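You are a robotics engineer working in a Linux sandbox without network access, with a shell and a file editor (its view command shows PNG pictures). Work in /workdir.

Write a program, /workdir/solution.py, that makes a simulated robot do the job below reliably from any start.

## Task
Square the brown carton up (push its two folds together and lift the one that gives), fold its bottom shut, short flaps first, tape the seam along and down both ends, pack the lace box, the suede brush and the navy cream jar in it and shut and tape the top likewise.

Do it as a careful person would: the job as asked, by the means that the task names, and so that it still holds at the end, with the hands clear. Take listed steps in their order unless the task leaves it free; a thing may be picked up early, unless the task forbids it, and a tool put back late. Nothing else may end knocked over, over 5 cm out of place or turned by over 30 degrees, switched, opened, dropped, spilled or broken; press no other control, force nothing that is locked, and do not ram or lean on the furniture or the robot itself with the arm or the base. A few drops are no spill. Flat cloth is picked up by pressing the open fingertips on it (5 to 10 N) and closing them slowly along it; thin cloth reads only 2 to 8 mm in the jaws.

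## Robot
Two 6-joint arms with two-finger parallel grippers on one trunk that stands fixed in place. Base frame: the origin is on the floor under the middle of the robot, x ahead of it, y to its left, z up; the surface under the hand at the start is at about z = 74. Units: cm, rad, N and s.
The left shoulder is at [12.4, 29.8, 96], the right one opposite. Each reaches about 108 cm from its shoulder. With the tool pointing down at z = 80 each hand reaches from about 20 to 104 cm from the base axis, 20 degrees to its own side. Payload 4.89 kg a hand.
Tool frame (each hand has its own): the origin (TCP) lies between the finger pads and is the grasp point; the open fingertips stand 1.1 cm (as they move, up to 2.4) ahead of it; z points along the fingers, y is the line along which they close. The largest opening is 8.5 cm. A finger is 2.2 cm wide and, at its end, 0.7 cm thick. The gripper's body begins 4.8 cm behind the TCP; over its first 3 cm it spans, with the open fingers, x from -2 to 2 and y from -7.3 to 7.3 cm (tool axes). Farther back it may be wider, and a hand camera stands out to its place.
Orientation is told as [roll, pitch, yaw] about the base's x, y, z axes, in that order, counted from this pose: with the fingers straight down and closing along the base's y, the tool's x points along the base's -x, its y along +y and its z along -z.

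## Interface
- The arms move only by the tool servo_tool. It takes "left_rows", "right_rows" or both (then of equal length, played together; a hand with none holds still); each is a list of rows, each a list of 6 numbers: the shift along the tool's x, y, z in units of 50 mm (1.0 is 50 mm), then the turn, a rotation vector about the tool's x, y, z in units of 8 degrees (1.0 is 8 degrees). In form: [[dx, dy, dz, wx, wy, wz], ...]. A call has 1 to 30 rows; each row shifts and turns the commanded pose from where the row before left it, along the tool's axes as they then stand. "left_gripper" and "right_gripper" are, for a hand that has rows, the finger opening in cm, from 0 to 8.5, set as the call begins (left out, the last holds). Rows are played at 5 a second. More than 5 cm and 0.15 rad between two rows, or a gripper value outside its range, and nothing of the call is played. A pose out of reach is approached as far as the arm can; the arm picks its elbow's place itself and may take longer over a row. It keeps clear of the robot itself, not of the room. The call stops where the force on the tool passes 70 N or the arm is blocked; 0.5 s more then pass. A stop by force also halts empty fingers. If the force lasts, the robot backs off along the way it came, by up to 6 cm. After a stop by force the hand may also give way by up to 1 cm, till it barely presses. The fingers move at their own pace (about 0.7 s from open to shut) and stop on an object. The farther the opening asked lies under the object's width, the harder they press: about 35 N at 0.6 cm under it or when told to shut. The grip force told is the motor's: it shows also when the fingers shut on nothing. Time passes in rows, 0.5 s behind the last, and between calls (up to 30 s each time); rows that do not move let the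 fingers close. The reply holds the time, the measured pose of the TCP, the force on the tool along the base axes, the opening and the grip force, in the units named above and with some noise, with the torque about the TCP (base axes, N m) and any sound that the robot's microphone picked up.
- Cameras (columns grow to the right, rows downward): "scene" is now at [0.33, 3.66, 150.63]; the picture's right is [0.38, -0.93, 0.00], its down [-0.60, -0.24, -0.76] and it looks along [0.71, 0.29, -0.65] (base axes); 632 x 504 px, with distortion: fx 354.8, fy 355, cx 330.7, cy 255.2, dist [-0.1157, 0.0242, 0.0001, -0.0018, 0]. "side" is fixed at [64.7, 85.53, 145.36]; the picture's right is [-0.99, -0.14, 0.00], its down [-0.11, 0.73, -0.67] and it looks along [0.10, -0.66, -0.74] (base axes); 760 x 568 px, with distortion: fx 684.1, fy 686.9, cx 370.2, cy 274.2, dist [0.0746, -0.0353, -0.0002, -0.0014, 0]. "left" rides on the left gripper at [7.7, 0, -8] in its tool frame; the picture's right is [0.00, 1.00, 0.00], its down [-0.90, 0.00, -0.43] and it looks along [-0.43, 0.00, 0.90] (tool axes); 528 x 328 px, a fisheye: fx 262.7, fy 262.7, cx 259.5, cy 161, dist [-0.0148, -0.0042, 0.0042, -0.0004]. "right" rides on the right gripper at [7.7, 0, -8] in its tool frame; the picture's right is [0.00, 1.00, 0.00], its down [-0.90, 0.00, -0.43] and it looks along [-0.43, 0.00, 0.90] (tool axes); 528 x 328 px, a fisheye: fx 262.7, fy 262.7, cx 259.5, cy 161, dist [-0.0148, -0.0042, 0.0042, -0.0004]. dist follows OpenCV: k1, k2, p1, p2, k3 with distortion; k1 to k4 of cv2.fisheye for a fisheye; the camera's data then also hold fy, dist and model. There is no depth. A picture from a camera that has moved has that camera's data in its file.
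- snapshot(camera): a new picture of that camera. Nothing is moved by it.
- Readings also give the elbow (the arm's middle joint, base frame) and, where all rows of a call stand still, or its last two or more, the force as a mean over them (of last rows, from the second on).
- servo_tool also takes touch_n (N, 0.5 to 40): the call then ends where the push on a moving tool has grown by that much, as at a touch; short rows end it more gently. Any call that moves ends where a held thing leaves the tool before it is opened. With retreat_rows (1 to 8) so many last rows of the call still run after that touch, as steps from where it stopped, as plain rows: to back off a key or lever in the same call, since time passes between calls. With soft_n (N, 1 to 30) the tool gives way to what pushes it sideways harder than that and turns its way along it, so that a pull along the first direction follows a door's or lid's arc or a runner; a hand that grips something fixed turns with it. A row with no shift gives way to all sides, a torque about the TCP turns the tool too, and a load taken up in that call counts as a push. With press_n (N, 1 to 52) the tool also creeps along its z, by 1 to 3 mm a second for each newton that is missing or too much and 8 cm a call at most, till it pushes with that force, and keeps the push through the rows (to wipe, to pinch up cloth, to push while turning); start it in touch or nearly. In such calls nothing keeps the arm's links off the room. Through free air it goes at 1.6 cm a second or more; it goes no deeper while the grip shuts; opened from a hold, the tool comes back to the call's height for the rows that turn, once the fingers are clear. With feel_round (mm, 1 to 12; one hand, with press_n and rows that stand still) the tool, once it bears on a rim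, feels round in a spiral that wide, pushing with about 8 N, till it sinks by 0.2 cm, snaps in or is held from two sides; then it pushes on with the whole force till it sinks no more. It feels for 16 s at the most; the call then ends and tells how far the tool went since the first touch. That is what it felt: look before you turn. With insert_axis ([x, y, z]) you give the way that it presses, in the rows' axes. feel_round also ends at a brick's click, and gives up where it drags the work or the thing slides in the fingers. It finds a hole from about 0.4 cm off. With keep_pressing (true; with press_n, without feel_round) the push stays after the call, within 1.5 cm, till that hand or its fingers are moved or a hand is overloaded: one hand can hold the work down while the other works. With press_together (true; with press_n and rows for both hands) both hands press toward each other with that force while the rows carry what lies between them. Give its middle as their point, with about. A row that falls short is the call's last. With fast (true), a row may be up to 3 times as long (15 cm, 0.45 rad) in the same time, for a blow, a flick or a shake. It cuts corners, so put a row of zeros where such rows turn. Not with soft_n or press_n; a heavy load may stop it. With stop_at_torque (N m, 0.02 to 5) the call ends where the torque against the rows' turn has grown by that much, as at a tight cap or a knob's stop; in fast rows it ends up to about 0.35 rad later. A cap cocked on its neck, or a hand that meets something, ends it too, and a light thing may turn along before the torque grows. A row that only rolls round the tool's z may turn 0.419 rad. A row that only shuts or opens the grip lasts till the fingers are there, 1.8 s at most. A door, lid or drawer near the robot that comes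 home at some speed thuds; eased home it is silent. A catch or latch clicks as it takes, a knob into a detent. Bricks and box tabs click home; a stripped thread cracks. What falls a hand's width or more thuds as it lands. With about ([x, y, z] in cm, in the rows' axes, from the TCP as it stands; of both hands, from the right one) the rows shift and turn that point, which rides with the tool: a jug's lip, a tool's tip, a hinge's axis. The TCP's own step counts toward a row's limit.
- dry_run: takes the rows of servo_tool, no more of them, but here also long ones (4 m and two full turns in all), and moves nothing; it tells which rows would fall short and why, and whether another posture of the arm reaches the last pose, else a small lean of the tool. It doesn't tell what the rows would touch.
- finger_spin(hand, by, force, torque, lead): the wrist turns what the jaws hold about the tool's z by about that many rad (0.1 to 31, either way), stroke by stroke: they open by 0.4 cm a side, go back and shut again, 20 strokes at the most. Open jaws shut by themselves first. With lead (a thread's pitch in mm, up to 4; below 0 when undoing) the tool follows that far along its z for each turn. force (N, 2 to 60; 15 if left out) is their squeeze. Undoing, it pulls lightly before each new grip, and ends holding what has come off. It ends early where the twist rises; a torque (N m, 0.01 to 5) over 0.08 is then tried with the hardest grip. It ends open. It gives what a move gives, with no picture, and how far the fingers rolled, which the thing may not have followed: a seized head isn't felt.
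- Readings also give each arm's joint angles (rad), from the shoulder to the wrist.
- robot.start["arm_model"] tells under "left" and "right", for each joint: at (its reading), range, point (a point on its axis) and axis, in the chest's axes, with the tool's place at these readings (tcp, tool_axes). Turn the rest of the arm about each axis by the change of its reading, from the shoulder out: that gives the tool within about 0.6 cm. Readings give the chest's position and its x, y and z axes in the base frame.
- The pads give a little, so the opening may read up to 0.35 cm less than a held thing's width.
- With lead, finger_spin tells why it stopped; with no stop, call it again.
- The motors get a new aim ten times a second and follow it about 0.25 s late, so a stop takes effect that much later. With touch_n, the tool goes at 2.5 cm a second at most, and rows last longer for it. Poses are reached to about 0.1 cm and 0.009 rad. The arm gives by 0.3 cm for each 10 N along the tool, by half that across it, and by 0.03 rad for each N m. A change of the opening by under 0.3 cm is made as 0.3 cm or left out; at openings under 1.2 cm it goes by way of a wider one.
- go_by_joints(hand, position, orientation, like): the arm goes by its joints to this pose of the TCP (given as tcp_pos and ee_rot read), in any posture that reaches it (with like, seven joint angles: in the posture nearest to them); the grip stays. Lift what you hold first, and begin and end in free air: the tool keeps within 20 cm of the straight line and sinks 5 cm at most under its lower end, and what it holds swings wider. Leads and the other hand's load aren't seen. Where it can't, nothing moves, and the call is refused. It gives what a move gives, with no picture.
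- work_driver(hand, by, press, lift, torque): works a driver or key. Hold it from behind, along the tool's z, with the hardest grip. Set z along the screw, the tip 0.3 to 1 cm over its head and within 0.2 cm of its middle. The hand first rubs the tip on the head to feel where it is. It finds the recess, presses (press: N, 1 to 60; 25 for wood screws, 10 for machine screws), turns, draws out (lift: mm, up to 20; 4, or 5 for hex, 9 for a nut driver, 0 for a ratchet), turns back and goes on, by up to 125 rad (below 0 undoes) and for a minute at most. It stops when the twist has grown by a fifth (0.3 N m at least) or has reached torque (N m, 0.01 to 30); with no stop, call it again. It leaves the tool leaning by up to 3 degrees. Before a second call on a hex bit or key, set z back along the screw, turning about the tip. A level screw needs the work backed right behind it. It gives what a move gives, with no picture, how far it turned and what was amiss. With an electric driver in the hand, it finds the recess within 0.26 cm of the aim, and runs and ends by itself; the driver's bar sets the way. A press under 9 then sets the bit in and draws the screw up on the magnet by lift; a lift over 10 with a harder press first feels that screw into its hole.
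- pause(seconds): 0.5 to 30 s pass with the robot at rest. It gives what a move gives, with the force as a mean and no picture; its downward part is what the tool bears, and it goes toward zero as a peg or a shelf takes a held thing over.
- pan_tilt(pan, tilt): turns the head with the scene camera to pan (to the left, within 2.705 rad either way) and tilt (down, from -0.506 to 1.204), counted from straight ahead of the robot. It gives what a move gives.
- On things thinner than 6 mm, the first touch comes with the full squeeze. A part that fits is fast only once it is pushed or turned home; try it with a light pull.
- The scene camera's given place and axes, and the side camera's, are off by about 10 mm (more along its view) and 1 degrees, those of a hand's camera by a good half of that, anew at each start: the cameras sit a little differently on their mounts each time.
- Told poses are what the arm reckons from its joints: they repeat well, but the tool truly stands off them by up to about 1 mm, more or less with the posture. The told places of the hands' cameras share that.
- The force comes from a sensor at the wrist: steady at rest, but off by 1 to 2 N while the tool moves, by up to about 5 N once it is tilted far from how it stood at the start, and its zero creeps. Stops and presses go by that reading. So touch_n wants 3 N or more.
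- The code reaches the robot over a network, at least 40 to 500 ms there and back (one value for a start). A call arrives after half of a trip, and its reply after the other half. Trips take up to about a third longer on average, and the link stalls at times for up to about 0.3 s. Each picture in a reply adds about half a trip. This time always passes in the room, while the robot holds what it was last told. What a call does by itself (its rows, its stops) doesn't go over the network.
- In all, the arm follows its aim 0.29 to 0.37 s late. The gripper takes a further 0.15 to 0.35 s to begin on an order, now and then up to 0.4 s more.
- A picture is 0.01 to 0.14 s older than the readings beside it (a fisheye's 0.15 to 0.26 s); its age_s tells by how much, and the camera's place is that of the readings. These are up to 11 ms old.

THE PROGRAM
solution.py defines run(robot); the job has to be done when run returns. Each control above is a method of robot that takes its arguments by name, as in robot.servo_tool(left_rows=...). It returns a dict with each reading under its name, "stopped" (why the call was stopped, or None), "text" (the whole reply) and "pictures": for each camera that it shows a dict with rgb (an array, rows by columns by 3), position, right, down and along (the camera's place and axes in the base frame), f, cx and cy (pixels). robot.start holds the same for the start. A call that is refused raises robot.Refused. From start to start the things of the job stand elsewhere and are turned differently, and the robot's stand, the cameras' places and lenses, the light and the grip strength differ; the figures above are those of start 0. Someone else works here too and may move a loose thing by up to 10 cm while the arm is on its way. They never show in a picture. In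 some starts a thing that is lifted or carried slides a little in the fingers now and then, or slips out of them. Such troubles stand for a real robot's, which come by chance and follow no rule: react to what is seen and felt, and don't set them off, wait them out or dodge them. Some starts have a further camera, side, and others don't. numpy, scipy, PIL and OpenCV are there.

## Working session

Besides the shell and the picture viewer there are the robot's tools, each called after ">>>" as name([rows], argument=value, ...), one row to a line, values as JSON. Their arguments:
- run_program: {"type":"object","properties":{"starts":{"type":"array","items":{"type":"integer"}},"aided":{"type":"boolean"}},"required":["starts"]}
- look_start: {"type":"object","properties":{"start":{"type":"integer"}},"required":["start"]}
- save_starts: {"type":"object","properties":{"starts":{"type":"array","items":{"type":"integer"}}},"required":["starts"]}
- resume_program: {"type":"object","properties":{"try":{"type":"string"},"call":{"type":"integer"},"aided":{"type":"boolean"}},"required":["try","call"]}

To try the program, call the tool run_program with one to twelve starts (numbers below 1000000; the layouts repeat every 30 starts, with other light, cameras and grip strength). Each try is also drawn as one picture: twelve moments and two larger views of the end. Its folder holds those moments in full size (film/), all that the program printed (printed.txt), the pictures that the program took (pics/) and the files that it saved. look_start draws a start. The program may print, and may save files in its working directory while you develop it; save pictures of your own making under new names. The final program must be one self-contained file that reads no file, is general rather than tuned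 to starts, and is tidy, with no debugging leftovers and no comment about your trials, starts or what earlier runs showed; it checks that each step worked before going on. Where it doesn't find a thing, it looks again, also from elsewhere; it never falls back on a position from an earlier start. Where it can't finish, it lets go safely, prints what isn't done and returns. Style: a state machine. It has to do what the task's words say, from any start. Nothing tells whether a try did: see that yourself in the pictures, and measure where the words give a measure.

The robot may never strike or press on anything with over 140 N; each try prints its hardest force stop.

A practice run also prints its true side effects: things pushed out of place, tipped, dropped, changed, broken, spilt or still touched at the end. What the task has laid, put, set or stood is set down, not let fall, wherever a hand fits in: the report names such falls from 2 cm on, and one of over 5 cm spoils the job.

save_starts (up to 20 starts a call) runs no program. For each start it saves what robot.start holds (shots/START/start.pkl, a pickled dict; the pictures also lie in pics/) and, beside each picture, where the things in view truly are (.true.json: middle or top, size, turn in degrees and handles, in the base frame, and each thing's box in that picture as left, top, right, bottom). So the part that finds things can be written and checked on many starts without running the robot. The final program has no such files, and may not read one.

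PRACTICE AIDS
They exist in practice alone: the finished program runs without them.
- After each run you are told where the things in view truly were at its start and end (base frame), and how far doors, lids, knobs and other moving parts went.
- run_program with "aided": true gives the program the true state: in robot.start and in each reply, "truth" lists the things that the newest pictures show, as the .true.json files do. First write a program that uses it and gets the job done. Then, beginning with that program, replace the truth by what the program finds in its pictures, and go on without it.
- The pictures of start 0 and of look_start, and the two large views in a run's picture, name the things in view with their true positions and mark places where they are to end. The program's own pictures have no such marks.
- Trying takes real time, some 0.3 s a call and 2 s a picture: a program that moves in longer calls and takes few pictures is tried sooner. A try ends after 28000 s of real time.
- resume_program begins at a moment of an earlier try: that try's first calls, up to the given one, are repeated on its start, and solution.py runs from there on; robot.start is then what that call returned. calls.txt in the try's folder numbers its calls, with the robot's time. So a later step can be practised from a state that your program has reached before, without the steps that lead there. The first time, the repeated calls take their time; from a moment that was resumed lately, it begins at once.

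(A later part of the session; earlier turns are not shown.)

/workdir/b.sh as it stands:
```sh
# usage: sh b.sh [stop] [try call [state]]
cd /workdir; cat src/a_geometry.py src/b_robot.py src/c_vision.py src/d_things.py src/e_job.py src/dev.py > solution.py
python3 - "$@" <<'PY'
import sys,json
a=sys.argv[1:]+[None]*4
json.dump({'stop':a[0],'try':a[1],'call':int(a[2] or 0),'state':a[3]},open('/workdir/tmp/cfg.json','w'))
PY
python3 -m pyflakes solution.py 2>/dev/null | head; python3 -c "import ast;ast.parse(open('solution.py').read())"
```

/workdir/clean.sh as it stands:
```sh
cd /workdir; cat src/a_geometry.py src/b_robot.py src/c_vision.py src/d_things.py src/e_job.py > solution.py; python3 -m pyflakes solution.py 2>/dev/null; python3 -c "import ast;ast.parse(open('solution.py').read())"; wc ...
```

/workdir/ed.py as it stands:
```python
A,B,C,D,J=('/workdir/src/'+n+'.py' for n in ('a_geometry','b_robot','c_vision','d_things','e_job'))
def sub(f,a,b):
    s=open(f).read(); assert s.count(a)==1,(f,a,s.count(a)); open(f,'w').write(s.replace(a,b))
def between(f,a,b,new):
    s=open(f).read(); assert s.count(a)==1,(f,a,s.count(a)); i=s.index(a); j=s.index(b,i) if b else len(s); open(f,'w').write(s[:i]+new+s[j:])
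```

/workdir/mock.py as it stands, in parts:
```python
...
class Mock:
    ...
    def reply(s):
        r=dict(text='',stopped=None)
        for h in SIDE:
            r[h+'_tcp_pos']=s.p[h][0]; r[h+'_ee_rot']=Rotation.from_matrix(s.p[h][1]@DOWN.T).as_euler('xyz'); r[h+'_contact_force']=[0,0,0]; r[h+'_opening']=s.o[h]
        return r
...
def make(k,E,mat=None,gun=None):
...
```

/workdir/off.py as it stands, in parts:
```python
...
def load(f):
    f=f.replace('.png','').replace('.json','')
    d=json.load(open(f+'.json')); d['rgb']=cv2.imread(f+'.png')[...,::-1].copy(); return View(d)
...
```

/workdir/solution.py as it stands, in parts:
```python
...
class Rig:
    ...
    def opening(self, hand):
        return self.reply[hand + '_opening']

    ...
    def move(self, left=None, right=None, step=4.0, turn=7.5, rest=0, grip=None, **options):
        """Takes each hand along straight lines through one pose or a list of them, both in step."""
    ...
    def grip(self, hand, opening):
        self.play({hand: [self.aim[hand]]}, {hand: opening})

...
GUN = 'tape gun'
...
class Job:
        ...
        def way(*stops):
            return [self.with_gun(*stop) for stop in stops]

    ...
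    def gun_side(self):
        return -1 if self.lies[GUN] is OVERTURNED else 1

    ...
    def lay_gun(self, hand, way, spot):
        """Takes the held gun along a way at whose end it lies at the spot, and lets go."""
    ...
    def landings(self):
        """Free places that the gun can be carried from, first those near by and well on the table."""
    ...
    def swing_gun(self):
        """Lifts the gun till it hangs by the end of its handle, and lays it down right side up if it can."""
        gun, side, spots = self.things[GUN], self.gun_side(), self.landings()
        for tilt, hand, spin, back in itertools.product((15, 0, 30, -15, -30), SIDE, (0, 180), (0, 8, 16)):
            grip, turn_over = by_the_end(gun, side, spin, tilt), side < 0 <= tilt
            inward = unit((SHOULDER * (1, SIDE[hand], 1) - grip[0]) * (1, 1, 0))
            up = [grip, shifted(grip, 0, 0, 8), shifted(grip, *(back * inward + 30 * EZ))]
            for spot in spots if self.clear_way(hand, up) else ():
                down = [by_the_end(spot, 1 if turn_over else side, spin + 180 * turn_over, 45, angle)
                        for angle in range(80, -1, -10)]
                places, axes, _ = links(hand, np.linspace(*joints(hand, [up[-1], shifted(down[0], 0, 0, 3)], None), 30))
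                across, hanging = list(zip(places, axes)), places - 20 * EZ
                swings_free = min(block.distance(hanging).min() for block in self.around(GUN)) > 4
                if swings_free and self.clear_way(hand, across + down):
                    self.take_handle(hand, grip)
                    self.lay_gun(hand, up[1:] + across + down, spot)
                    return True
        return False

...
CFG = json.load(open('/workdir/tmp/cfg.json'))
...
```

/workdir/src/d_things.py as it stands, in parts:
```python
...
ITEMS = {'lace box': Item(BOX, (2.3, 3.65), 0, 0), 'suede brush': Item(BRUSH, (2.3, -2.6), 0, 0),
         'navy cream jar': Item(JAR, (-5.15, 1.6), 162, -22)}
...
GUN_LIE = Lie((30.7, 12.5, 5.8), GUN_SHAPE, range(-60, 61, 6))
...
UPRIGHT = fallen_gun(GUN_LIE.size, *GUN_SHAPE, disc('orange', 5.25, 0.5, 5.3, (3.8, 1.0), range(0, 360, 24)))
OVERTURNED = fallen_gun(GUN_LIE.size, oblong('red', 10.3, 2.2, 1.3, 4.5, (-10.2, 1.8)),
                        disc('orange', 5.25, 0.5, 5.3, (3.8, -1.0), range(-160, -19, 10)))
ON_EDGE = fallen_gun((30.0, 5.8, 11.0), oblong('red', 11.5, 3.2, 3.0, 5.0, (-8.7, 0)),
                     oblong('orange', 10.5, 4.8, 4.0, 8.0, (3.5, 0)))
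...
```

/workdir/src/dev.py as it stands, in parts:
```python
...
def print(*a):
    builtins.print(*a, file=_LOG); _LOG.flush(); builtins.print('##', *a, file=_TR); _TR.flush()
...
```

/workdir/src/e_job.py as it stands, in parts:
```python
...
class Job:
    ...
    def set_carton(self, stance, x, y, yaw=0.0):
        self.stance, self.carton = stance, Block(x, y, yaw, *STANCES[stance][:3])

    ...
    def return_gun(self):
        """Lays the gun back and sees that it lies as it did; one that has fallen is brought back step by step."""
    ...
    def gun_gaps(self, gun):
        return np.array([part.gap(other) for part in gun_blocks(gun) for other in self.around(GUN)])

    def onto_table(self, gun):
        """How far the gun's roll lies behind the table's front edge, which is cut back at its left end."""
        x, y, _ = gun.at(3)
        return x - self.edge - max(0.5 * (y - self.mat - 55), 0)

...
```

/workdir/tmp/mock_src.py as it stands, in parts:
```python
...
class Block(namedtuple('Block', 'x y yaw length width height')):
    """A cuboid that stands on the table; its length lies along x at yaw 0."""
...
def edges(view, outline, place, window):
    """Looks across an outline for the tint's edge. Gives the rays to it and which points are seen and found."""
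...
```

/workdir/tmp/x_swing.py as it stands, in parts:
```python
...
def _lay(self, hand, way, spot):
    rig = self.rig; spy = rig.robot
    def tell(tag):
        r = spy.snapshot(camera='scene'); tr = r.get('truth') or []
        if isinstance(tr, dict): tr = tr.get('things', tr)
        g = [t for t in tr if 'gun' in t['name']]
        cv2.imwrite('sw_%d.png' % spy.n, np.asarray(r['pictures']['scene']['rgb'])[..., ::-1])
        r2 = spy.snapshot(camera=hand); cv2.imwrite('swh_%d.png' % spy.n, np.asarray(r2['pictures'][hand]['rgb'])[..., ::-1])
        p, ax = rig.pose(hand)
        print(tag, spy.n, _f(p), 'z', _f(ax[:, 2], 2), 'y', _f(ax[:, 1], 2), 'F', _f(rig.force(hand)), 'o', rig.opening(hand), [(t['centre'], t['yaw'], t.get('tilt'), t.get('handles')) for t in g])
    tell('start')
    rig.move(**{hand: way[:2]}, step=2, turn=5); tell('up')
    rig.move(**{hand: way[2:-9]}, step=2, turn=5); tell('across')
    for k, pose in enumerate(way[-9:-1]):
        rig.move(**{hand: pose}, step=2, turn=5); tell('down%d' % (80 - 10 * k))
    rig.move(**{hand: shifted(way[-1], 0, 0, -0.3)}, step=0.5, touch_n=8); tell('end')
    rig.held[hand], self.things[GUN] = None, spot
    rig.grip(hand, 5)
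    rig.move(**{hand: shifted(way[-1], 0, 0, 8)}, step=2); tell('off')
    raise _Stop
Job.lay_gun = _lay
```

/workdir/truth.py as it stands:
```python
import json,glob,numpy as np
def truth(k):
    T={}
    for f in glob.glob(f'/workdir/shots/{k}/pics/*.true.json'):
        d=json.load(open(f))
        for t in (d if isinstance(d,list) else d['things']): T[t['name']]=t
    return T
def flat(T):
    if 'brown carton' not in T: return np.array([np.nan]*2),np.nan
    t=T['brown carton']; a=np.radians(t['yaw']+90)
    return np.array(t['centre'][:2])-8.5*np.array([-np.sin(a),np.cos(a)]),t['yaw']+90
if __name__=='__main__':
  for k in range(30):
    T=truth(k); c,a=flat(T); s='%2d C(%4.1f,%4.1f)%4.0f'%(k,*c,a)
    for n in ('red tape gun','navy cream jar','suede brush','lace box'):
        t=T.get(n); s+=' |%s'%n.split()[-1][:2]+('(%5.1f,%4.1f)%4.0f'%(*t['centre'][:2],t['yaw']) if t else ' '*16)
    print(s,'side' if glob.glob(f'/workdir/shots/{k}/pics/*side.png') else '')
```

```bash
cd /workdir && sed -n '/^## start 162/,/slipped/p' runs/071_start10/trace.txt | cut -c1-250; cd runs/071_start10; python3 -c "
import cv2,numpy as np
a=[cv2.imread(f) for f in ('swh_162.png','swh_165.png')]
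cv2.imwrite('/workdir/tmp/v.png',np.hstack(a))"
```

```text
## start 162 (78.1,62.2,78.4) z (0.26,0.02,-0.97) y (-0.08,1.00,-0.00) F (0.1,-0.1,0.8) o 2.2 [([90.1, 61.3, 76.7], 4.0, 176, [[80.6, 62.4, 76.1]])]
163 t429 <genexpr>:1611>swing_gun:1710>_lay:2011 15 L(78.1,62.3,108.3) F(0.5,-0.2,-3.7) o2.2 
164 swing_gun:1710>_lay:2011>tell:2003 PIC scene -0 bbf54 btf1 bw92 fbf51 ftf2 lbf97 ltf0 lw88 rbf97 box(88.7,10.1,75.3)90/0 inside(71.0,26.9,92.1)-84/ brush(81.7,-1.8,76.1)-157/2 jar(70.8,0.0,76.1)-119/0 gun(80.6,60.8,94.8)6/102
165 swing_gun:1710>_lay:2011>tell:2007 PIC left -0 bbf54 btf1 bw92 fbf51 ftf2 lbf97 ltf0 lw88 rbf97 box(88.7,10.1,75.3)90/0 inside(71.0,26.9,92.1)-84/ brush(81.7,-1.8,76.1)-157/2 jar(70.8,0.0,76.1)-119/0 gun(80.6,60.8,94.8)6/102
## up 165 (78.1,62.3,108.3) z (0.26,0.02,-0.97) y (-0.08,1.00,-0.00) F (0.5,-0.2,-3.7) o 2.2 [([80.6, 60.8, 94.8], 6.0, 102, [[78.6, 62.3, 104.0]])]
166 t434 <genexpr>:1611>swing_gun:1710>_lay:2012 30 L(87.3,62.8,107.7) F(0.6,-0.1,1.1) o1.8 STOP stopped in row 20 (left hand): the held thing left the tool; the comma stopped in row 20 (left hand): the held thing left the tool; the commanded pose is
## return_gun: the tape gun has slipped out of the fingers
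```

```bash
cd /workdir && cat > tmp/e141.py <<'EOF'
from ed import *
sub(J, """        gun, side, spots = self.things[GUN], self.gun_side(), self.landings()
""", """        rig, gun, side, spots = self.rig, self.things[GUN], self.gun_side(), self.landings()
""")
sub(J, """                    self.lay_gun(hand, up[1:] + across + down, spot)
""", """                    if turn_over:  # a light squeeze lets it swing right down
                        rig.grip(hand, rig.opening(hand) - 0.35)
                    rig.move(**{hand: up[1:]}, step=2, rest=2)
                    rig.grip(hand, 0)
                    self.lay_gun(hand, across + down, spot)
""")
EOF
PYTHONPATH=. python3 tmp/e141.py; python3 - <<'EOF'
s=open('/workdir/tmp/x_swing.py').read()
s=s.replace("    rig.move(**{hand: way[:2]}, step=2, turn=5); tell('up')\n","").replace("way[2:-9]","way[:-9]").replace("'o', rig.opening(hand),","'o', rig.opening(hand), rig.reply[hand + '_grasp_force'],")
s=s.replace("    raise _Stop\n","    os._exit(0) if 0 else None; CFG['stop'] = 'return_gun'\n")
s=s.replace("    tell('start')\n","    CFG['stop'] = 'return_gun'; tell('start')\n")
open('/workdir/tmp/x_swing.py','w').write(s)
EOF
sh b.sh inspect 068_start10 145 return_gun && cat tmp/x_swing.py >> solution.py
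```

```text
(no output)
```

>>> resume_program(try="068_start10", call=145, aided=true)

```text
start 10: the program ran to its end; ended at 454 s after 46 calls; force stops 0; side effects: none; picture: runs/072_start10/film.png
truly, at the start (base frame, cm): brown carton middle [81.1, 35.4, 74.2], turned -105.0 degrees; lace box middle [93.4, 0.5, 75.4], turned 130.0 degrees; brown carton inside top [76.8, 36.6, 82.8], turned -105.0 degrees; suede brush middle [81.7, -1.8, 76.1], turned -157.0 degrees; navy cream jar middle [71.7, 2.8, 76.1], turned -104.0 degrees; brown carton left bottom flap middle [73.4, 41.2, 74.9], turned to 0.0 degrees (shut 90.0, open 0.0); brown carton front bottom flap middle [72.1, 37.9, 74.2], turned to 0.0 degrees (shut 90.0, open 0.0); polishing cloth middle [86.1, -20.9, 76.1], its own corners [[80.2, -13.9, 74.2], [78.0, -23.5, 74.2], [93.2, -21.1, 74.2], [91.5, -9.6, 74.3]], 30% lying open; brown carton right bottom flap middle [67.0, 18.0, 74.5], turned to -0.0 degrees (shut 90.0, open 0.0); brown carton right wall middle [75.6, 15.6, 74.5], turned to 2.0 degrees (shut 90.0, open 0.0); brown carton back bottom flap middle [67.5, 21.5, 75.2], turned to 0.0 degrees (shut 90.0, open 0.0); brown carton back wall middle [76.6, 19.0, 75.2], turned to 178.0 degrees (shut 90.0, open 0.0); brown carton left wall middle [82.0, 38.8, 74.9], turned to 2.0 degrees (shut 90.0, open 0.0)
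truly, at the end (base frame, cm): brown carton middle [62.4, 26.0, 87.6], turned -84.0 degrees; lace box middle [88.7, 10.1, 75.3], turned 90.0 degrees; brown carton inside top [71.0, 26.9, 92.1], turned -84.0 degrees; suede brush middle [81.7, -1.8, 76.1], turned -157.0 degrees; navy cream jar middle [70.8, 0.0, 76.1], turned -119.0 degrees; red tape gun middle [91.1, 61.0, 76.9], turned 3.0 degrees; brown carton left wall middle [69.8, 38.6, 87.6], turned to 87.7 degrees (shut 90.0, open 0.0); brown carton left top flap middle [69.9, 38.6, 78.6], turned to 0.0 degrees (shut 90.0, open 0.0); brown carton left bottom flap middle [70.1, 34.4, 91.7], turned to 97.3 degrees (shut 90.0, open 0.0); brown carton back wall middle [79.7, 27.1, 87.7], turned to 92.3 degrees (shut 90.0, open 0.0); brown carton back top flap middle [79.7, 27.0, 78.3], turned to 0.7 degrees (shut 90.0, open 0.0); brown carton back bottom flap middle [76.2, 26.7, 95.3], turned to 53.5 degrees (shut 90.0, open 0.0); brown carton front bottom flap middle [65.7, 26.3, 95.4], turned to 50.8 degrees (shut 90.0, open 0.0); brown carton front top flap middle [62.6, 26.0, 78.2], turned to 1.7 degrees (shut 90.0, open 0.0); brown carton right bottom flap middle [72.0, 18.7, 91.8], turned to 97.4 degrees (shut 90.0, open 0.0); brown cream jar middle [72.4, -48.6, 76.9], turned 0.0 degrees
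truly, parts that move: brown carton left bottom flap turns from 90 (shut) to 0 (open) degrees: 0 at the start, 0 to 97.3 on the way, 97.3 at the end; brown carton front bottom flap turns from 90 (shut) to 0 (open) degrees: 0 at the start, 0 to 50.8 on the way, 50.8 at the end; brown carton right bottom flap turns from 90 (shut) to 0 (open) degrees: -0 at the start, -0 to 97.4 on the way, 97.4 at the end; brown carton right wall turns from 90 (shut) to 0 (open) degrees: 2 at the start, 2 to 2 on the way, 2 at the end; brown carton back bottom flap turns from 90 (shut) to 0 (open) degrees: 0 at the start, 0 to 53.5 on the way, 53.5 at the end; brown carton back wall turns from 90 (shut) to 0 (open) degrees: 178 at the start, 92.3 to 178 on the way, 92.3 at the end; brown carton left wall turns from 90 (shut) to 0 (open) degrees: 2 at the start, 2 to 87.7 on the way, 87.7 at the end; brown carton left top flap turns from 90 (shut) to 0 (open) degrees: 0 at the start, 0 to 0 on the way, 0 at the end
```

```bash
cd /workdir && cat runs/072_start10/log.txt | cut -c1-220 | head -30
```

```text
[145 t383 cpu1] return_gun bottom shut (74.3,28.6,3.5) 
start 156 (78.2,62.2,108.4) z (0.26,0.02,-0.97) y (-0.08,1.00,0.00) F (0.2,0.4,-3.9) o 2.2 42.2 [([82.4, 61.0, 95.5], 6.0, 111, [[79.0, 62.3, 104.2]])]
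across 160 (103.2,60.3,104.9) z (0.70,0.05,-0.71) y (0.06,-1.00,0.00) F (1.5,0.9,-3.0) o 2.2 43.0 [([112.1, 62.5, 94.8], 3.0, 51, [[106.4, 60.5, 102.1]])]
down80 163 (103.2,60.3,101.9) z (0.70,0.05,-0.71) y (0.06,-1.00,0.00) F (1.0,0.6,-2.8) o 2.2 42.6 [([112.1, 62.5, 91.8], 3.0, 51, [[106.4, 60.5, 99.1]])]
down70 166 (98.7,60.0,101.2) z (0.70,0.05,-0.71) y (0.06,-1.00,0.00) F (1.0,1.0,-3.6) o 2.2 42.5 [([107.6, 62.2, 91.1], 3.0, 51, [[101.9, 60.1, 98.4]])]
down60 169 (94.2,59.7,99.8) z (0.70,0.05,-0.71) y (0.06,-1.00,0.00) F (1.2,0.7,-2.8) o 2.2 42.4 [([103.2, 61.9, 89.7], 3.0, 51, [[97.4, 59.9, 97.0]])]
down50 172 (90.1,59.3,97.4) z (0.70,0.05,-0.71) y (0.06,-1.00,0.00) F (1.3,1.0,-3.1) o 2.2 42.8 [([99.1, 61.5, 87.4], 3.0, 51, [[93.3, 59.5, 94.7]])]
down40 175 (86.4,59.1,94.9) z (0.73,0.05,-0.68) y (0.07,-1.00,0.00) F (0.3,1.3,3.6) o 2.2 42.5 [([96.5, 61.4, 86.0], 3.0, 43, [[89.8, 59.3, 92.4]])]
down30 178 (83.3,58.9,91.3) z (0.73,0.05,-0.68) y (0.07,-1.00,0.00) F (0.1,1.4,3.3) o 2.2 42.9 [([94.7, 61.3, 84.2], 3.0, 32, [[86.8, 59.1, 89.1]])]
down20 181 (81.0,58.7,87.2) z (0.73,0.04,-0.68) y (0.06,-1.00,0.00) F (1.5,0.8,1.7) o 2.2 43.2 [([93.2, 61.1, 82.0], 3.0, 21, [[84.6, 58.9, 85.4]])]
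down10 184 (79.2,58.6,82.8) z (0.73,0.04,-0.68) y (0.06,-1.00,0.00) F (2.2,0.9,2.0) o 2.2 43.0 [([91.9, 61.1, 79.6], 3.0, 11, [[82.9, 58.8, 81.4]])]
end 187 (78.3,58.6,77.9) z (0.73,0.05,-0.68) y (0.06,-1.00,0.00) F (0.8,0.4,1.7) o 2.2 43.2 [([91.2, 61.0, 76.9], 3.0, 0, [[81.9, 58.8, 77.0]])]
off 191 (78.3,58.6,86.1) z (0.71,0.05,-0.71) y (0.07,-1.00,0.00) F (1.2,1.0,0.7) o 5.04 0.3 [([91.1, 61.0, 76.9], 3.0, 0, [[81.9, 58.8, 76.9]])]
[191 t453 cpu7] return_gun bottom shut (74.3,28.6,3.5) bbf54 btf1 bw92 fbf51 ftf2 lbf97 ltf0 lw88 rbf97
[191 t453] end bbf54 btf1 bw92 fbf51 ftf2 lbf97 ltf0 lw88 rbf97
```

```bash
cd /workdir && cat > tmp/mg2.py <<'EOF'
import sys; sys.argv=['x']; __name__='m'
exec(open('/workdir/mock.py').read())
ES=pickle.load(open('/workdir/tmp/edges.pkl','rb'))
LIES=[UPRIGHT,OVERTURNED,ON_EDGE]
seed=int(os.environ['SEED']); rng=np.random.default_rng(seed)
for it in range(int(os.environ.get('N',8))):
    k=int(rng.integers(30)); E,mat=ES[k]
    m,job=make(k,E,mat); job.set_carton('bottom shut',*job.station); job.carton=job.carton._replace(height=float(rng.choice([24.7,16.4,18.9,10.6])))
    for n,p in zip(ITEMS,((25,10,90),(34,5,0),(7,-2,0))): job.things[n]=job.things[n]._replace(x=E+p[0],y=p[1],yaw=p[2])
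    job.gun_home=job.things[GUN]
    while True:
        side=int(rng.choice([0,0,1,1,2])); x,y,yaw=rng.uniform(12,38),rng.uniform(42,72),rng.uniform(0,360)
        g=Block(E+x,y,yaw,*LIES[side].size)
        if job.gun_gaps(g).min()>0 and job.onto_table(g)>5: break
    job.things[GUN]=g; job.lies[GUN]=LIES[side]
    job.fallen.add(GUN); seq=[]; t=time.time()
    for nm,lie in (('swing_gun',0),('topple_gun',1),('carry_gun',None),('slide_gun',None),('pull',None)):
        def wr(*a,f=getattr(job,nm),nm=nm,lie=lie):
            r=f(*a)
            if r:
                seq.append(nm[:5])
                if lie is not None: job.lies[GUN]=LIES[lie]; job.things[GUN]=Block(*job.things[GUN][:3],*GUN_LIE.size)
            return r
        setattr(job,nm,wr)
    def th(h,p,f=job.take_handle):
        seq.append(h[0]); f(h,p)
        if sys._getframe(1).f_code.co_name in('swing_gun','slide_gun'): job.rig.held[h]=job.rig.held[h]._replace(balls=np.zeros((1,4)))
    job.take_handle=th
    try:
        for _ in range(12):
            if job.return_gun()!='return_gun': seq.append('OK'); break
            g=job.things[GUN]; seq.append('(%.0f,%.0f,%.0f)'%(g.x-E,g.y,g.yaw))
    except Trouble as e: seq.append('TROUBLE '+str(e))
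    print(k,E,'home(%.0f,%.0f,%.0f)'%(job.gun_home.x-E,job.gun_home.y,job.gun_home.yaw),'(%.0f,%.0f,%.0f,%d)'%(x,y,yaw,side),' '.join(seq),'%.0fs'%(time.time()-t),flush=True)
EOF
nproc; sh clean.sh; for s in 1 2 3 4 5 6; do SEED=$s N=8 timeout 550 python3 tmp/mg2.py > tmp/mg2_$s.txt 2>&1 & done; wait; cat tmp/mg2_?.txt | grep -v "^   " | cut -c1-230
```

```text
2
  1917  12309 101243 solution.py
14 58.7 home(24,63,10) (16,70,112,1) l slide (24,63,10) l swing (24,63,10) OK 10s
28 58.7 home(24,58,11) (34,54,198,1) pull (24,58,198) l swing (24,58,11) OK 23s
2 63.7 home(24,59,10) (26,52,284,2) pull (25,58,284) TROUBLE there is no way to bring the tape gun back 10s
22 63.7 home(24,58,10) (24,46,145,0) l swing (24,58,10) OK 8s
27 63.7 home(24,58,10) (37,71,261,0) pull (30,64,261) l slide (24,58,370) OK 13s
8 63.7 home(24,58,10) (15,61,280,0) l slide (24,58,370) OK 2s
10 63.7 home(24,58,10) (13,58,165,1) l slide (24,58,10) l swing (22,57,0) OK 7s
27 63.7 home(24,58,10) (29,68,213,0) l swing (28,66,0) l slide (24,58,10) OK 3s
25 63.7 home(24,58,10) (29,59,54,1) l slide (24,58,10) l swing (22,57,0) OK 10s
8 63.7 home(24,58,10) (29,55,228,1) l slide (27,56,250) l slide (25,57,268) l slide (24,58,370) l swing (22,57,0) OK 16s
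28 58.7 home(24,58,11) (25,69,279,1) l slide (24,58,371) l swing (24,58,11) OK 9s
29 63.7 home(24,58,10) (24,63,39,2) toppl (19,69,39) l slide (24,58,10) l swing (24,58,10) OK 12s
27 63.7 home(24,58,10) (17,69,245,0) l slide (24,58,370) OK 2s
14 58.7 home(24,63,10) (34,57,249,1) l slide (24,63,370) l swing (24,63,10) OK 15s
18 63.7 home(24,58,10) (32,54,71,1) l slide (24,58,10) l swing (22,57,0) OK 7s
17 58.7 home(24,58,10) (17,60,41,0) l slide (24,58,10) OK 1s
24 58.7 home(24,58,10) (33,59,34,0) l slide (24,58,10) OK 2s
7 68.7 home(24,58,10) (22,58,155,0) l slide (24,58,10) OK 3s
3 63.7 home(24,57,10) (31,71,102,1) pull (26,62,102) l slide (24,57,10) l swing (22,57,0) OK 24s
9 68.7 home(24,61,10) (20,42,350,1) l slide (24,61,370) l swing (24,61,10) OK 8s
20 63.7 home(24,58,10) (20,69,211,0) l slide (24,58,370) OK 2s
7 68.7 home(24,58,10) (14,62,335,1) l slide (24,58,370) l swing (22,57,0) OK 9s
27 63.7 home(24,58,10) (20,64,260,1) l slide (24,58,370) l swing (22,57,0) OK 8s
18 63.7 home(24,58,10) (34,62,246,0) l swing (24,58,10) OK 8s
21 58.7 home(24,58,10) (22,66,63,1) l slide (24,58,10) l swing (24,58,10) OK 10s
20 63.7 home(24,58,10) (33,72,133,1) pull (28,63,133) l slide (24,58,10) l swing (24,58,10) OK 25s
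21 58.7 home(24,58,10) (37,62,48,2) toppl (31,67,48) l slide (24,58,10) l swing (24,58,10) OK 12s
15 58.7 home(29,58,8) (25,71,126,1) l slide (29,58,8) l swing (29,58,8) OK 9s
14 58.7 home(24,63,10) (26,61,338,0) l slide (24,63,370) OK 2s
16 63.7 home(24,58,10) (36,57,243,0) pull (26,57,243) l slide (24,58,370) OK 13s
8 63.7 home(24,58,10) (18,63,277,1) l slide (24,58,370) l swing (22,57,0) OK 4s
16 63.7 home(24,58,10) (21,47,80,1) pull (23,57,80) l slide (24,58,10) l swing (22,57,0) OK 8s
20 63.7 home(24,58,10) (25,51,19,0) l slide (24,58,10) OK 2s
24 58.7 home(24,58,10) (37,69,304,2) pull (30,63,304) toppl (23,58,304) l slide (24,58,370) l swing (24,58,10) OK 17s
3 63.7 home(24,57,10) (19,68,23,1) l slide (24,57,10) l swing (22,57,0) OK 10s
11 58.7 home(24,60,10) (18,69,314,0) l slide (24,60,370) OK 2s
26 58.7 home(24,57,10) (33,49,115,1) l slide (28,53,65) pull (24,57,65) l slide (24,57,10) l swing (24,57,10) OK 24s
13 58.7 home(24,67,10) (25,57,85,1) l slide (24,67,10) l swing (24,67,10) OK 10s
23 58.7 home(24,61,10) (14,67,132,0) l slide (24,61,10) OK 2s
27 63.7 home(24,58,10) (22,70,200,2) toppl (25,63,200) l slide (24,58,370) l swing (22,57,0) OK 6s
13 58.7 home(24,67,10) (22,53,355,1) l slide (24,67,370) l swing (24,67,10) OK 10s
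10 63.7 home(24,58,10) (13,68,3,1) l slide (24,58,10) l swing (22,57,0) OK 10s
3 63.7 home(24,57,10) (34,66,17,2) pull (26,59,17) toppl (28,51,17) l slide (24,57,10) l swing (22,57,0) OK 16s
7 68.7 home(24,58,10) (23,61,44,1) l slide (24,58,10) l swing (22,57,0) OK 10s
25 63.7 home(24,58,10) (25,65,194,0) l slide (24,58,370) OK 2s
1 63.7 home(24,58,10) (16,55,211,1) l swing (22,54,0) l slide (24,58,10) OK 10s
25 63.7 home(24,58,10) (23,69,163,0) l slide (24,58,10) OK 2s
20 63.7 home(24,58,10) (19,69,130,1) l slide (24,58,10) l swing (24,58,10) OK 8s
```

```bash
cd /workdir && cp -r src old/src_072 && python3 mock.py 1,7,14,22 | grep -v "^   " | cut -c1-200; sh clean.sh; awk 'length>120' solution.py | wc -l; cat src/a_geometry.py
```

```text
1 E 63.7 st [74.2 27.7] ali ali rel(jar)[70.7 -2.   0. ][1s] rel(box)-[0s] pul(box)[91.   5.7 54. ][3s] rel(box)[88.7 10.  90. ][1s] squ squ sta sho lon tak tap ret ins lay set pac pac pac pac sho lon
7 E 68.7 st [79.2 22.4] ali ali rel(jar)[98.2 24.   0. ][1s] rel(brush)[75.7 -6.  60. ][1s] rel(box)-[0s] pul(box)[  95.4    7.5 -177. ][2s] rel(box)[93.7 38.  90. ][3s] squ squ sta sho lon tak tap re
14 E 58.7 st [69.2 32. ] ali ali rel(jar)[85.2 18.   0. ][1s] squ squ sta sho lon tak tap ret ins lay set pac pac pac pac sho lon tak tap ret ins fin calls 232 rows 2513 13s
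22 E 63.7 st [74.2 27.7] ali ali rel(jar)[88.7  4.   0. ][1s] rel(box)[78.2  0.  30. ][0s] rel(brush)-[0s] pul(brush)[93.2 11.7 84. ][2s] rel(brush)[91.7 14.   0. ][1s] squ squ sta sho lon tak tap ret
  1917  12309 101243 solution.py
0
"""Squares up the brown carton, shuts and tapes its bottom, packs it and shuts and tapes its top.

Lengths are in cm and angles in degrees unless they are joint angles. A pose is (position, axes).
"""
import itertools
import math
import re
from collections import Counter, namedtuple
from contextlib import suppress

import cv2
import numpy as np
from scipy.ndimage import map_coordinates
from scipy.optimize import least_squares
from scipy.spatial.transform import Rotation

EX, EY, EZ = np.eye(3)
DOWN = np.diag([-1.0, 1.0, -1.0])
SIDE = {'left': 1, 'right': -1}
OTHER = {'left': 'right', 'right': 'left'}
TABLE = 74.0


class Trouble(Exception):
    """A step did not work; the job goes on in the state `then`, or else with the same step."""

    def __init__(self, why, then=None):
        super().__init__(why)
        self.then = then


# ---------------------------------------------------------------- geometry

def vec(*values):
    return np.array(values, float)


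def unit(v):
    return np.asarray(v, float) / np.linalg.norm(v)


def rot(axis, angle):
    return cv2.Rodrigues(unit(axis) * math.radians(angle))[0]


def cos(angle):
    return math.cos(math.radians(angle))


def sin(angle):
    return math.sin(math.radians(angle))


def wrap(angle, period=360):
    return (angle + period / 2) % period - period / 2


def shifted(pose, *shift):
    return pose[0] + vec(*shift), pose[1]


def backed(pose, distance):
    return pose[0] - distance * pose[1][:, 2], pose[1]


class Block(namedtuple('Block', 'x y yaw length width height')):
    """A cuboid that stands on the table; its length lies along x at yaw 0."""

    def at(self, x=0.0, y=0.0, z=0.0):
        """The point at x, y in the block's own axes, z above the table."""
        return vec(self.x, self.y, TABLE) + rot(EZ, self.yaw) @ vec(x, y, z)

    def distance(self, points):
        local = (points - self.at(z=self.height / 2)) @ rot(EZ, self.yaw)
        out = np.abs(local) - vec(self.length, self.width, self.height) / 2
        return np.linalg.norm(np.maximum(out, 0), axis=-1) + np.minimum(out.max(-1), 0)

    def corners(self):
        return np.array([self.at(a * self.length / 2, b * self.width / 2)[:2]
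                         for a, b in ((1, 1), (-1, 1), (-1, -1), (1, -1))])

    def gap(self, other):
        """How far two footprints are apart at least; below 0 where they overlap."""
        axes = np.hstack([rot(EZ, block.yaw)[:2, :2] for block in (self, other)])
        a, b = self.corners() @ axes, other.corners() @ axes
        return np.maximum(a.min(0) - b.max(0), b.min(0) - a.max(0)).max()


def region(x0, x1, y0, y1, height=1.0):
    return Block((x0 + x1) / 2, (y0 + y1) / 2, 0.0, x1 - x0, y1 - y0, height)


TABLETOP = region(0, 200, -90, 90, 0)


# ---------------------------------------------------------------- arms

SHOULDER = vec(6.0, 42.0, 96.0)
UPPER_ARM, FOREARM, WRIST_OFFSET, WRIST, TOOL = 42.5, 39.2, 13.4, 10.0, 24.2


def ahead(opening):
    """How far the fingertips stand ahead of the TCP."""
    return float(np.interp(opening, [0, 3, 6, 8.5], [2.4, 2.35, 1.9, 1.1]))


def joints(hand, poses, spare=0.3):
    """Azimuth, shoulder, elbow, and the tool's pitch, roll and spin for each pose; NaN out of reach."""
    side = SIDE[hand]
    axes = np.array([pose[1] for pose in poses])
    wrist = np.array([pose[0] for pose in poses]) - TOOL * axes[:, :, 2] - SHOULDER * (1, side, 1)
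    radius = np.maximum(np.hypot(wrist[:, 0], wrist[:, 1]), WRIST_OFFSET)
    azimuth = np.arctan2(wrist[:, 1], wrist[:, 0]) + side * np.arcsin(WRIST_OFFSET / radius)
    m = Rotation.from_rotvec(-azimuth[:, None] * EZ).as_matrix() @ axes @ DOWN
    pitch, spin = np.arctan2(m[:, 0, 2], m[:, 2, 2]), np.arctan2(m[:, 1, 0], m[:, 1, 1])
    roll = -np.arcsin(np.clip(m[:, 1, 2], -1, 1))
    out = np.sqrt(radius ** 2 - WRIST_OFFSET ** 2) - WRIST * np.cos(pitch)
    up = wrist[:, 2] + WRIST * np.sin(pitch)
    span = np.hypot(out, up)
    elbow = np.arccos(np.clip((span ** 2 - UPPER_ARM ** 2 - FOREARM ** 2) / (2 * UPPER_ARM * FOREARM), -1, 1))
    shoulder = np.arctan2(out, up) - np.arctan2(FOREARM * np.sin(elbow), UPPER_ARM + FOREARM * np.cos(elbow))
    q = np.column_stack([azimuth, shoulder, elbow, pitch, roll, spin])
    if spare is not None:
        q[(span > UPPER_ARM + FOREARM - spare) | (elbow > 2.7) | (shoulder + elbow - pitch > 4.7)
          | (np.abs(roll) > 1.37) | (np.abs(spin) > 3.02)] = np.nan
    return q


def reachable(hand, poses, spare=0.3):
    return not np.isnan(joints(hand, poses, spare)).any()


def links(hand, q):
    """For rows of joint angles: the TCP, the tool's axes and a chain of points along the arm."""
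    side = SIDE[hand]
    out = np.column_stack([np.cos(q[:, 0]), np.sin(q[:, 0]), np.zeros(len(q))])
    inward = -side * np.cross(EZ, out)

    def along(angle):
        return np.sin(angle)[:, None] * out + np.cos(angle)[:, None] * EZ

    elbow = SHOULDER * (1, side, 1) + UPPER_ARM * along(q[:, 1])
    first = elbow + FOREARM * along(q[:, 1] + q[:, 2])
    second = first + WRIST_OFFSET * inward
    third = second + WRIST * along(q[:, 3] + math.pi / 2)
    axes = (Rotation.from_rotvec(q[:, :1] * EZ) * Rotation.from_euler('YXZ', q[:, 3:])).as_matrix() @ DOWN
    chain = np.stack([elbow + WRIST_OFFSET * inward, elbow, first, second, third], axis=1)
    return third + TOOL * axes[:, :, 2], axes, chain


def hand_balls(opening):
    """Balls (x, y, z, radius in the tool's axes) that fill the hand."""
    tip, pad, knuckle = ahead(opening), opening / 2, 4.8 + opening / 8.5
    finger = [(x, pad + 0.35, tip - back, 0.45) for x in (-0.7, 0.7) for back in (0.4, 1.8, 3.2)]
    finger += [(0, pad + 1.3, tip - 4.9, 1.3), (0, knuckle, -5.8, 1.5), (0, knuckle, -7.8, 1.5), (0, 2, -7, 2)]
    body = [(0, 0, -back, 3.9) for back in (11, 14, 18, 22, 26)]
    body += [(8.1, 0, -9.6, 1.9), (5, 0, -12, 1.2), (-4.0, 0, -9.7, 1.7), (-4.0, 0, -11.2, 1.7)]
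    return np.array(finger + [(x, -y, z, r) for x, y, z, r in finger] + body)


def arm_balls(hand, q, tool_balls):
    """Centres (one set for each row of joint angles) and radii of balls that fill the arm and its load."""
    tcp, axes, chain = links(hand, q)
    steps = vec(0, 0.5, 1, 1.2, 1.4, 1.6, 1.8, 2, 2.5, 3, 3.5, 4)
    weights = np.maximum(1 - np.abs(steps[:, None] - np.arange(5)), 0)
    tool = tcp[:, None] + tool_balls[:, :3] @ axes.transpose(0, 2, 1)
    return np.concatenate([tool, weights @ chain], axis=1), np.r_[tool_balls[:, 3], np.where(steps < 1.1, 7.0, 4.8)]
```

>>> run_program(starts=[191,192,193,194,195,196,197,198,199,200,201,202])

```text
start 191: the program ran to its end; ended at 952 s after 362 calls; force stops 0; side effects: none; picture: runs/073_start191/film.png
truly, at the start (base frame, cm): lace box middle [98.2, 5.4, 75.4], turned -124.0 degrees; brown carton inside top [76.5, 38.6, 82.8], turned -92.0 degrees; suede brush middle [85.7, 2.2, 76.1], turned -70.0 degrees; navy cream jar middle [73.8, 6.8, 76.1], turned 59.0 degrees; brown carton left bottom flap middle [72.1, 42.3, 74.9], turned to 0.0 degrees (shut 90.0, open 0.0); brown carton front bottom flap middle [71.6, 38.8, 74.2], turned to 0.0 degrees (shut 90.0, open 0.0); polishing cloth middle [81.1, -15.9, 76.1], its own corners [[75.2, -8.9, 74.2], [73.0, -18.5, 74.2], [88.2, -16.1, 74.2], [86.5, -4.6, 74.3]], 30% lying open; brown carton right bottom flap middle [71.2, 18.3, 74.5], turned to -0.0 degrees (shut 90.0, open 0.0); brown carton left wall middle [81.1, 41.9, 74.9], turned to 2.0 degrees (shut 90.0, open 0.0); brown carton back bottom flap middle [70.9, 21.8, 75.2], turned to 0.0 degrees (shut 90.0, open 0.0); brown carton right wall middle [80.2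, 17.9, 74.5], turned to 2.0 degrees (shut 90.0, open 0.0)
truly, at the end (base frame, cm): brown carton middle [78.1, 31.8, 79.2], turned -89.0 degrees; lace box middle [71.8, 35.6, 76.0], turned -179.0 degrees; brown carton inside top [69.4, 31.7, 74.8], turned -89.0 degrees; suede brush middle [71.8, 29.7, 76.5], turned 1.0 degrees; navy cream jar middle [64.2, 33.5, 76.6], turned 84.0 degrees; brown carton left top flap middle [69.1, 39.8, 83.3], turned to 98.3 degrees (shut 90.0, open 0.0); brown carton back top flap middle [65.0, 32.0, 84.3], turned to 90.5 degrees (shut 90.0, open 0.0); brown carton left wall middle [69.2, 44.0, 79.2], turned to 91.2 degrees (shut 90.0, open 0.0); brown carton back wall middle [60.7, 31.9, 79.2], turned to 88.8 degrees (shut 90.0, open 0.0); brown cream jar middle [67.4, -43.6, 76.9], turned 0.0 degrees; brown carton front top flap middle [73.7, 31.7, 84.3], turned to 90.4 degrees (shut 90.0, open 0.0); brown carton left bottom flap middle [69.1, 39.7, 74.5], turned to 89.7 degrees (shut 90.0, open 0.0); brown carton back bottom flap middle [65.0, 32.0, 74.2], turned to 90.0 degrees (shut 90.0, open 0.0); black cream jar middle [75.2, -43.6, 76.9], turned 0.0 degrees; brown carton right top flap middle [69.6, 24.0, 83.5], turned to 95.8 degrees (shut 90.0, open 0.0); shine brush middle [71.2, -51.3, 76.8], turned 0.0 degrees
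truly, parts that move: brown carton left bottom flap turns from 90 (shut) to 0 (open) degrees: 0 at the start, 0 to 167.8 on the way, 89.7 at the end; brown carton front bottom flap turns from 90 (shut) to 0 (open) degrees: 0 at the start, 0 to 90.5 on the way, 90 at the end; brown carton right bottom flap turns from 90 (shut) to 0 (open) degrees: -0 at the start, -0 to 165.6 on the way, 89.7 at the end; brown carton left wall turns from 90 (shut) to 0 (open) degrees: 2 at the start, 2 to 135 on the way, 91.2 at the end; brown carton back bottom flap turns from 90 (shut) to 0 (open) degrees: 0 at the start, 0 to 90.5 on the way, 90 at the end; brown carton right wall turns from 90 (shut) to 0 (open) degrees: 2 at the start, 2 to 135 on the way, 91.2 at the end; brown carton back wall turns from 90 (shut) to 0 (open) degrees: 178 at the start, 45 to 178 on the way, 88.8 at the end; brown carton right top flap turns from 90 (shut) to 0 (open) degrees: -0 at the start, -0 to 162.5 on the way, 95.8 at the end
All done.

start 192: the program ran to its end; ended at 1063 s after 378 calls; force stops 0; side effects: none; picture: runs/073_start192/film.png
truly, at the start (base frame, cm): lace box middle [100.0, 8.8, 75.3], turned 103.0 degrees; brown carton inside top [72.8, 38.3, 82.8], turned -86.0 degrees; suede brush middle [79.4, 6.7, 76.0], turned -17.0 degrees; navy cream jar middle [68.6, 3.9, 76.1], turned 85.0 degrees; brown carton left bottom flap middle [68.0, 41.5, 74.9], turned to 0.0 degrees (shut 90.0, open 0.0); brown carton front bottom flap middle [67.9, 37.9, 74.2], turned to 0.0 degrees (shut 90.0, open 0.0); brown carton back bottom flap middle [69.2, 21.0, 75.2], turned to 0.0 degrees (shut 90.0, open 0.0); brown carton left wall middle [77.0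, 42.1, 74.9], turned to 2.0 degrees (shut 90.0, open 0.0); brown carton right bottom flap middle [69.8, 17.5, 74.5], turned to -0.0 degrees (shut 90.0, open 0.0); brown carton back wall middle [78.5, 21.7, 75.2], turned to 178.0 degrees (shut 90.0, open 0.0); brown carton left top flap middle [86.0, 42.8, 74.9], turned to 0.0 degrees (shut 90.0, open 0.0); polishing cloth middle [86.1, -15.9, 76.1], its own corners [[80.2, -8.9, 74.2], [78.0, -18.5, 74.2], [93.2, -16.1, 74.2], [91.5, -4.6, 74.3]], 30% lying open
truly, at the end (base frame, cm): brown carton middle [82.7, 27.5, 79.2], turned -88.0 degrees; lace box middle [76.6, 31.4, 76.0], turned 1.0 degrees; brown carton inside top [74.0, 27.3, 74.8], turned -88.0 degrees; suede brush middle [76.4, 25.3, 76.5], turned 1.0 degrees; navy cream jar middle [68.5, 29.2, 76.6], turned 64.0 degrees; brown carton left top flap middle [73.7, 35.4, 83.3], turned to 98.7 degrees (shut 90.0, open 0.0); brown carton back top flap middle [69.7, 27.5, 84.3], turned to 90.5 degrees (shut 90.0, open 0.0); brown carton left wall middle [73.7, 39.6, 79.2], turned to 91.3 degrees (shut 90.0, open 0.0); brown cream jar middle [72.4, -43.6, 76.9], turned 0.0 degrees; brown carton back wall middle [65.3, 27.4, 79.2], turned to 88.7 degrees (shut 90.0, open 0.0)
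truly, parts that move: brown carton left bottom flap turns from 90 (shut) to 0 (open) degrees: 0 at the start, 0 to 165.1 on the way, 89.7 at the end; brown carton front bottom flap turns from 90 (shut) to 0 (open) degrees: 0 at the start, 0 to 90.5 on the way, 90 at the end; brown carton back bottom flap turns from 90 (shut) to 0 (open) degrees: 0 at the start, 0 to 90.5 on the way, 90 at the end; brown carton left wall turns from 90 (shut) to 0 (open) degrees: 2 at the start, 2 to 135 on the way, 91.3 at the end; brown carton right bottom flap turns from 90 (shut) to 0 (open) degrees: -0 at the start, -0 to 164 on the way, 89.7 at the end; brown carton back wall turns from 90 (shut) to 0 (open) degrees: 178 at the start, 45 to 178 on the way, 88.7 at the end; brown carton left top flap turns from 90 (shut) to 0 (open) degrees: 0 at the start, 0 to 167.7 on the way, 98.7 at the end; brown carton right wall turns from 90 (shut) to 0 (open) degrees: 2 at the start, 2 to 135 on the way, 91.3 at the end
All done.

start 193: the program ran to its end; ended at 980 s after 364 calls; force stops 0; side effects: kit cream was dropped, not set down; navy cream jar was let fall 8 cm into its place; picture: runs/073_start193/film.png
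truly, at the start (base frame, cm): brown carton middle [72.3, 44.8, 74.2], turned -90.0 degrees; lace box middle [95.5, 10.6, 75.3], turned -173.0 degrees; brown carton inside top [67.8, 44.8, 82.8], turned -90.0 degrees; suede brush middle [85.9, 10.2, 76.1], turned -99.0 degrees; navy cream jar middle [65.9, 11.1, 76.1], turned -55.0 degrees; brown carton left bottom flap middle [63.3, 48.3, 74.9], turned to 0.0 degrees (shut 90.0, open 0.0); brown carton front bottom flap middle [62.9, 44.8, 74.2], turned to 0.0 degrees (shut 90.0, open 0.0); brown carton right bottom flap middle [63.3, 24.3, 74.5], turned to -0.0 degrees (shut 90.0, open 0.0); brown carton back bottom flap middle [62.9, 27.8, 75.2], turned to 0.0 degrees (shut 90.0, open 0.0); brown carton left wall middle [72.3, 48.3, 74.9], turned to 2.0 degrees (shut 90.0, open 0.0); polishing cloth middle [81.1, -10.9, 76.1], its own corners [[75.2, -3.9, 74.2], [73.0, -13.5, 74.2], [88.2, -11.1, 74.2], [86.5, 0.4, 74.3]], 30% lying open; brown carton back wall middle [72.3, 27.8, 75.2], turned to 178.0 degrees (shut 90.0, open 0.0); brown carton left top flap middle [81.3, 48.3, 74.9], turned to 0.0 degrees (shut 90.0, open 0.0); brown carton back top flap middle [81.7, 27.8, 75.2], turned to 0.0 degrees (shut 90.0, open 0.0)
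truly, at the end (base frame, cm): brown carton middle [75.3, 31.8, 79.2], turned -88.0 degrees; lace box middle [69.1, 35.4, 76.0], turned 1.0 degrees; brown carton inside top [66.6, 31.5, 74.8], turned -88.0 degrees; suede brush middle [69.2, 29.6, 76.5], turned 1.0 degrees; navy cream jar middle [61.9, 32.9, 76.4], turned 14.0 degrees; brown carton left top flap middle [66.3, 39.7, 83.3], turned to 98.4 degrees (shut 90.0, open 0.0); brown carton back top flap middle [62.2, 31.9, 84.3], turned to 90.5 degrees (shut 90.0, open 0.0); brown carton left wall middle [66.3, 43.9, 79.2], turned to 91.4 degrees (shut 90.0, open 0.0); brown carton back wall middle [57.9, 31.7, 79.2], turned to 88.6 degrees (shut 90.0, open 0.0); brown cream jar middle [67.4, -38.6, 76.9], turned 0.0 degrees; brown carton front top flap middle [70.9, 31.7, 84.3], turned to 90.3 degrees (shut 90.0, open 0.0); brown carton left bottom flap middle [66.3, 39.6, 74.5], turned to 89.7 degrees (shut 90.0, open 0.0); brown carton back bottom flap middle [62.2, 31.9, 74.2], turned to 90.0 degrees (shut 90.0, open 0.0); shine brush middle [71.2, -46.3, 76.8], turned 0.0 degrees; brown carton right top flap middle [66.9, 23.9, 83.5], turned to 95.1 degrees (shut 90.0, open 0.0); black cream jar middle [75.2, -38.6, 76.9], turned 0.0 degrees
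truly, parts that move: brown carton left bottom flap turns from 90 (shut) to 0 (open) degrees: 0 at the start, 0 to 167 on the way, 89.7 at the end; brown carton front bottom flap turns from 90 (shut) to 0 (open) degrees: 0 at the start, -0.7 to 90.4 on the way, 90 at the end; brown carton right bottom flap turns from 90 (shut) to 0 (open) degrees: -0 at the start, -0 to 161.5 on the way, 89.7 at the end; brown carton back bottom flap turns from 90 (shut) to 0 (open) degrees: 0 at the start, -0.5 to 90.5 on the way, 90 at the end; brown carton left wall turns from 90 (shut) to 0 (open) degrees: 2 at the start, 2 to 135 on the way, 91.4 at the end; brown carton back wall turns from 90 (shut) to 0 (open) degrees: 178 at the start, 45 to 178 on the way, 88.6 at the end; brown carton left top flap turns from 90 (shut) to 0 (open) degrees: 0 at the start, -1.2 to 168.1 on the way, 98.4 at the end; brown carton back top flap turns from 90 (shut) to 0 (open) degrees: 0 at the start, 0 to 90.5 on the way, 90.5 at the end
pack: the navy cream jar has slipped out of the fingers
All done.

start 194: the program ran to its end; ended at 893 s after 344 calls; force stops 0; side effects: none; picture: runs/073_start194/film.png
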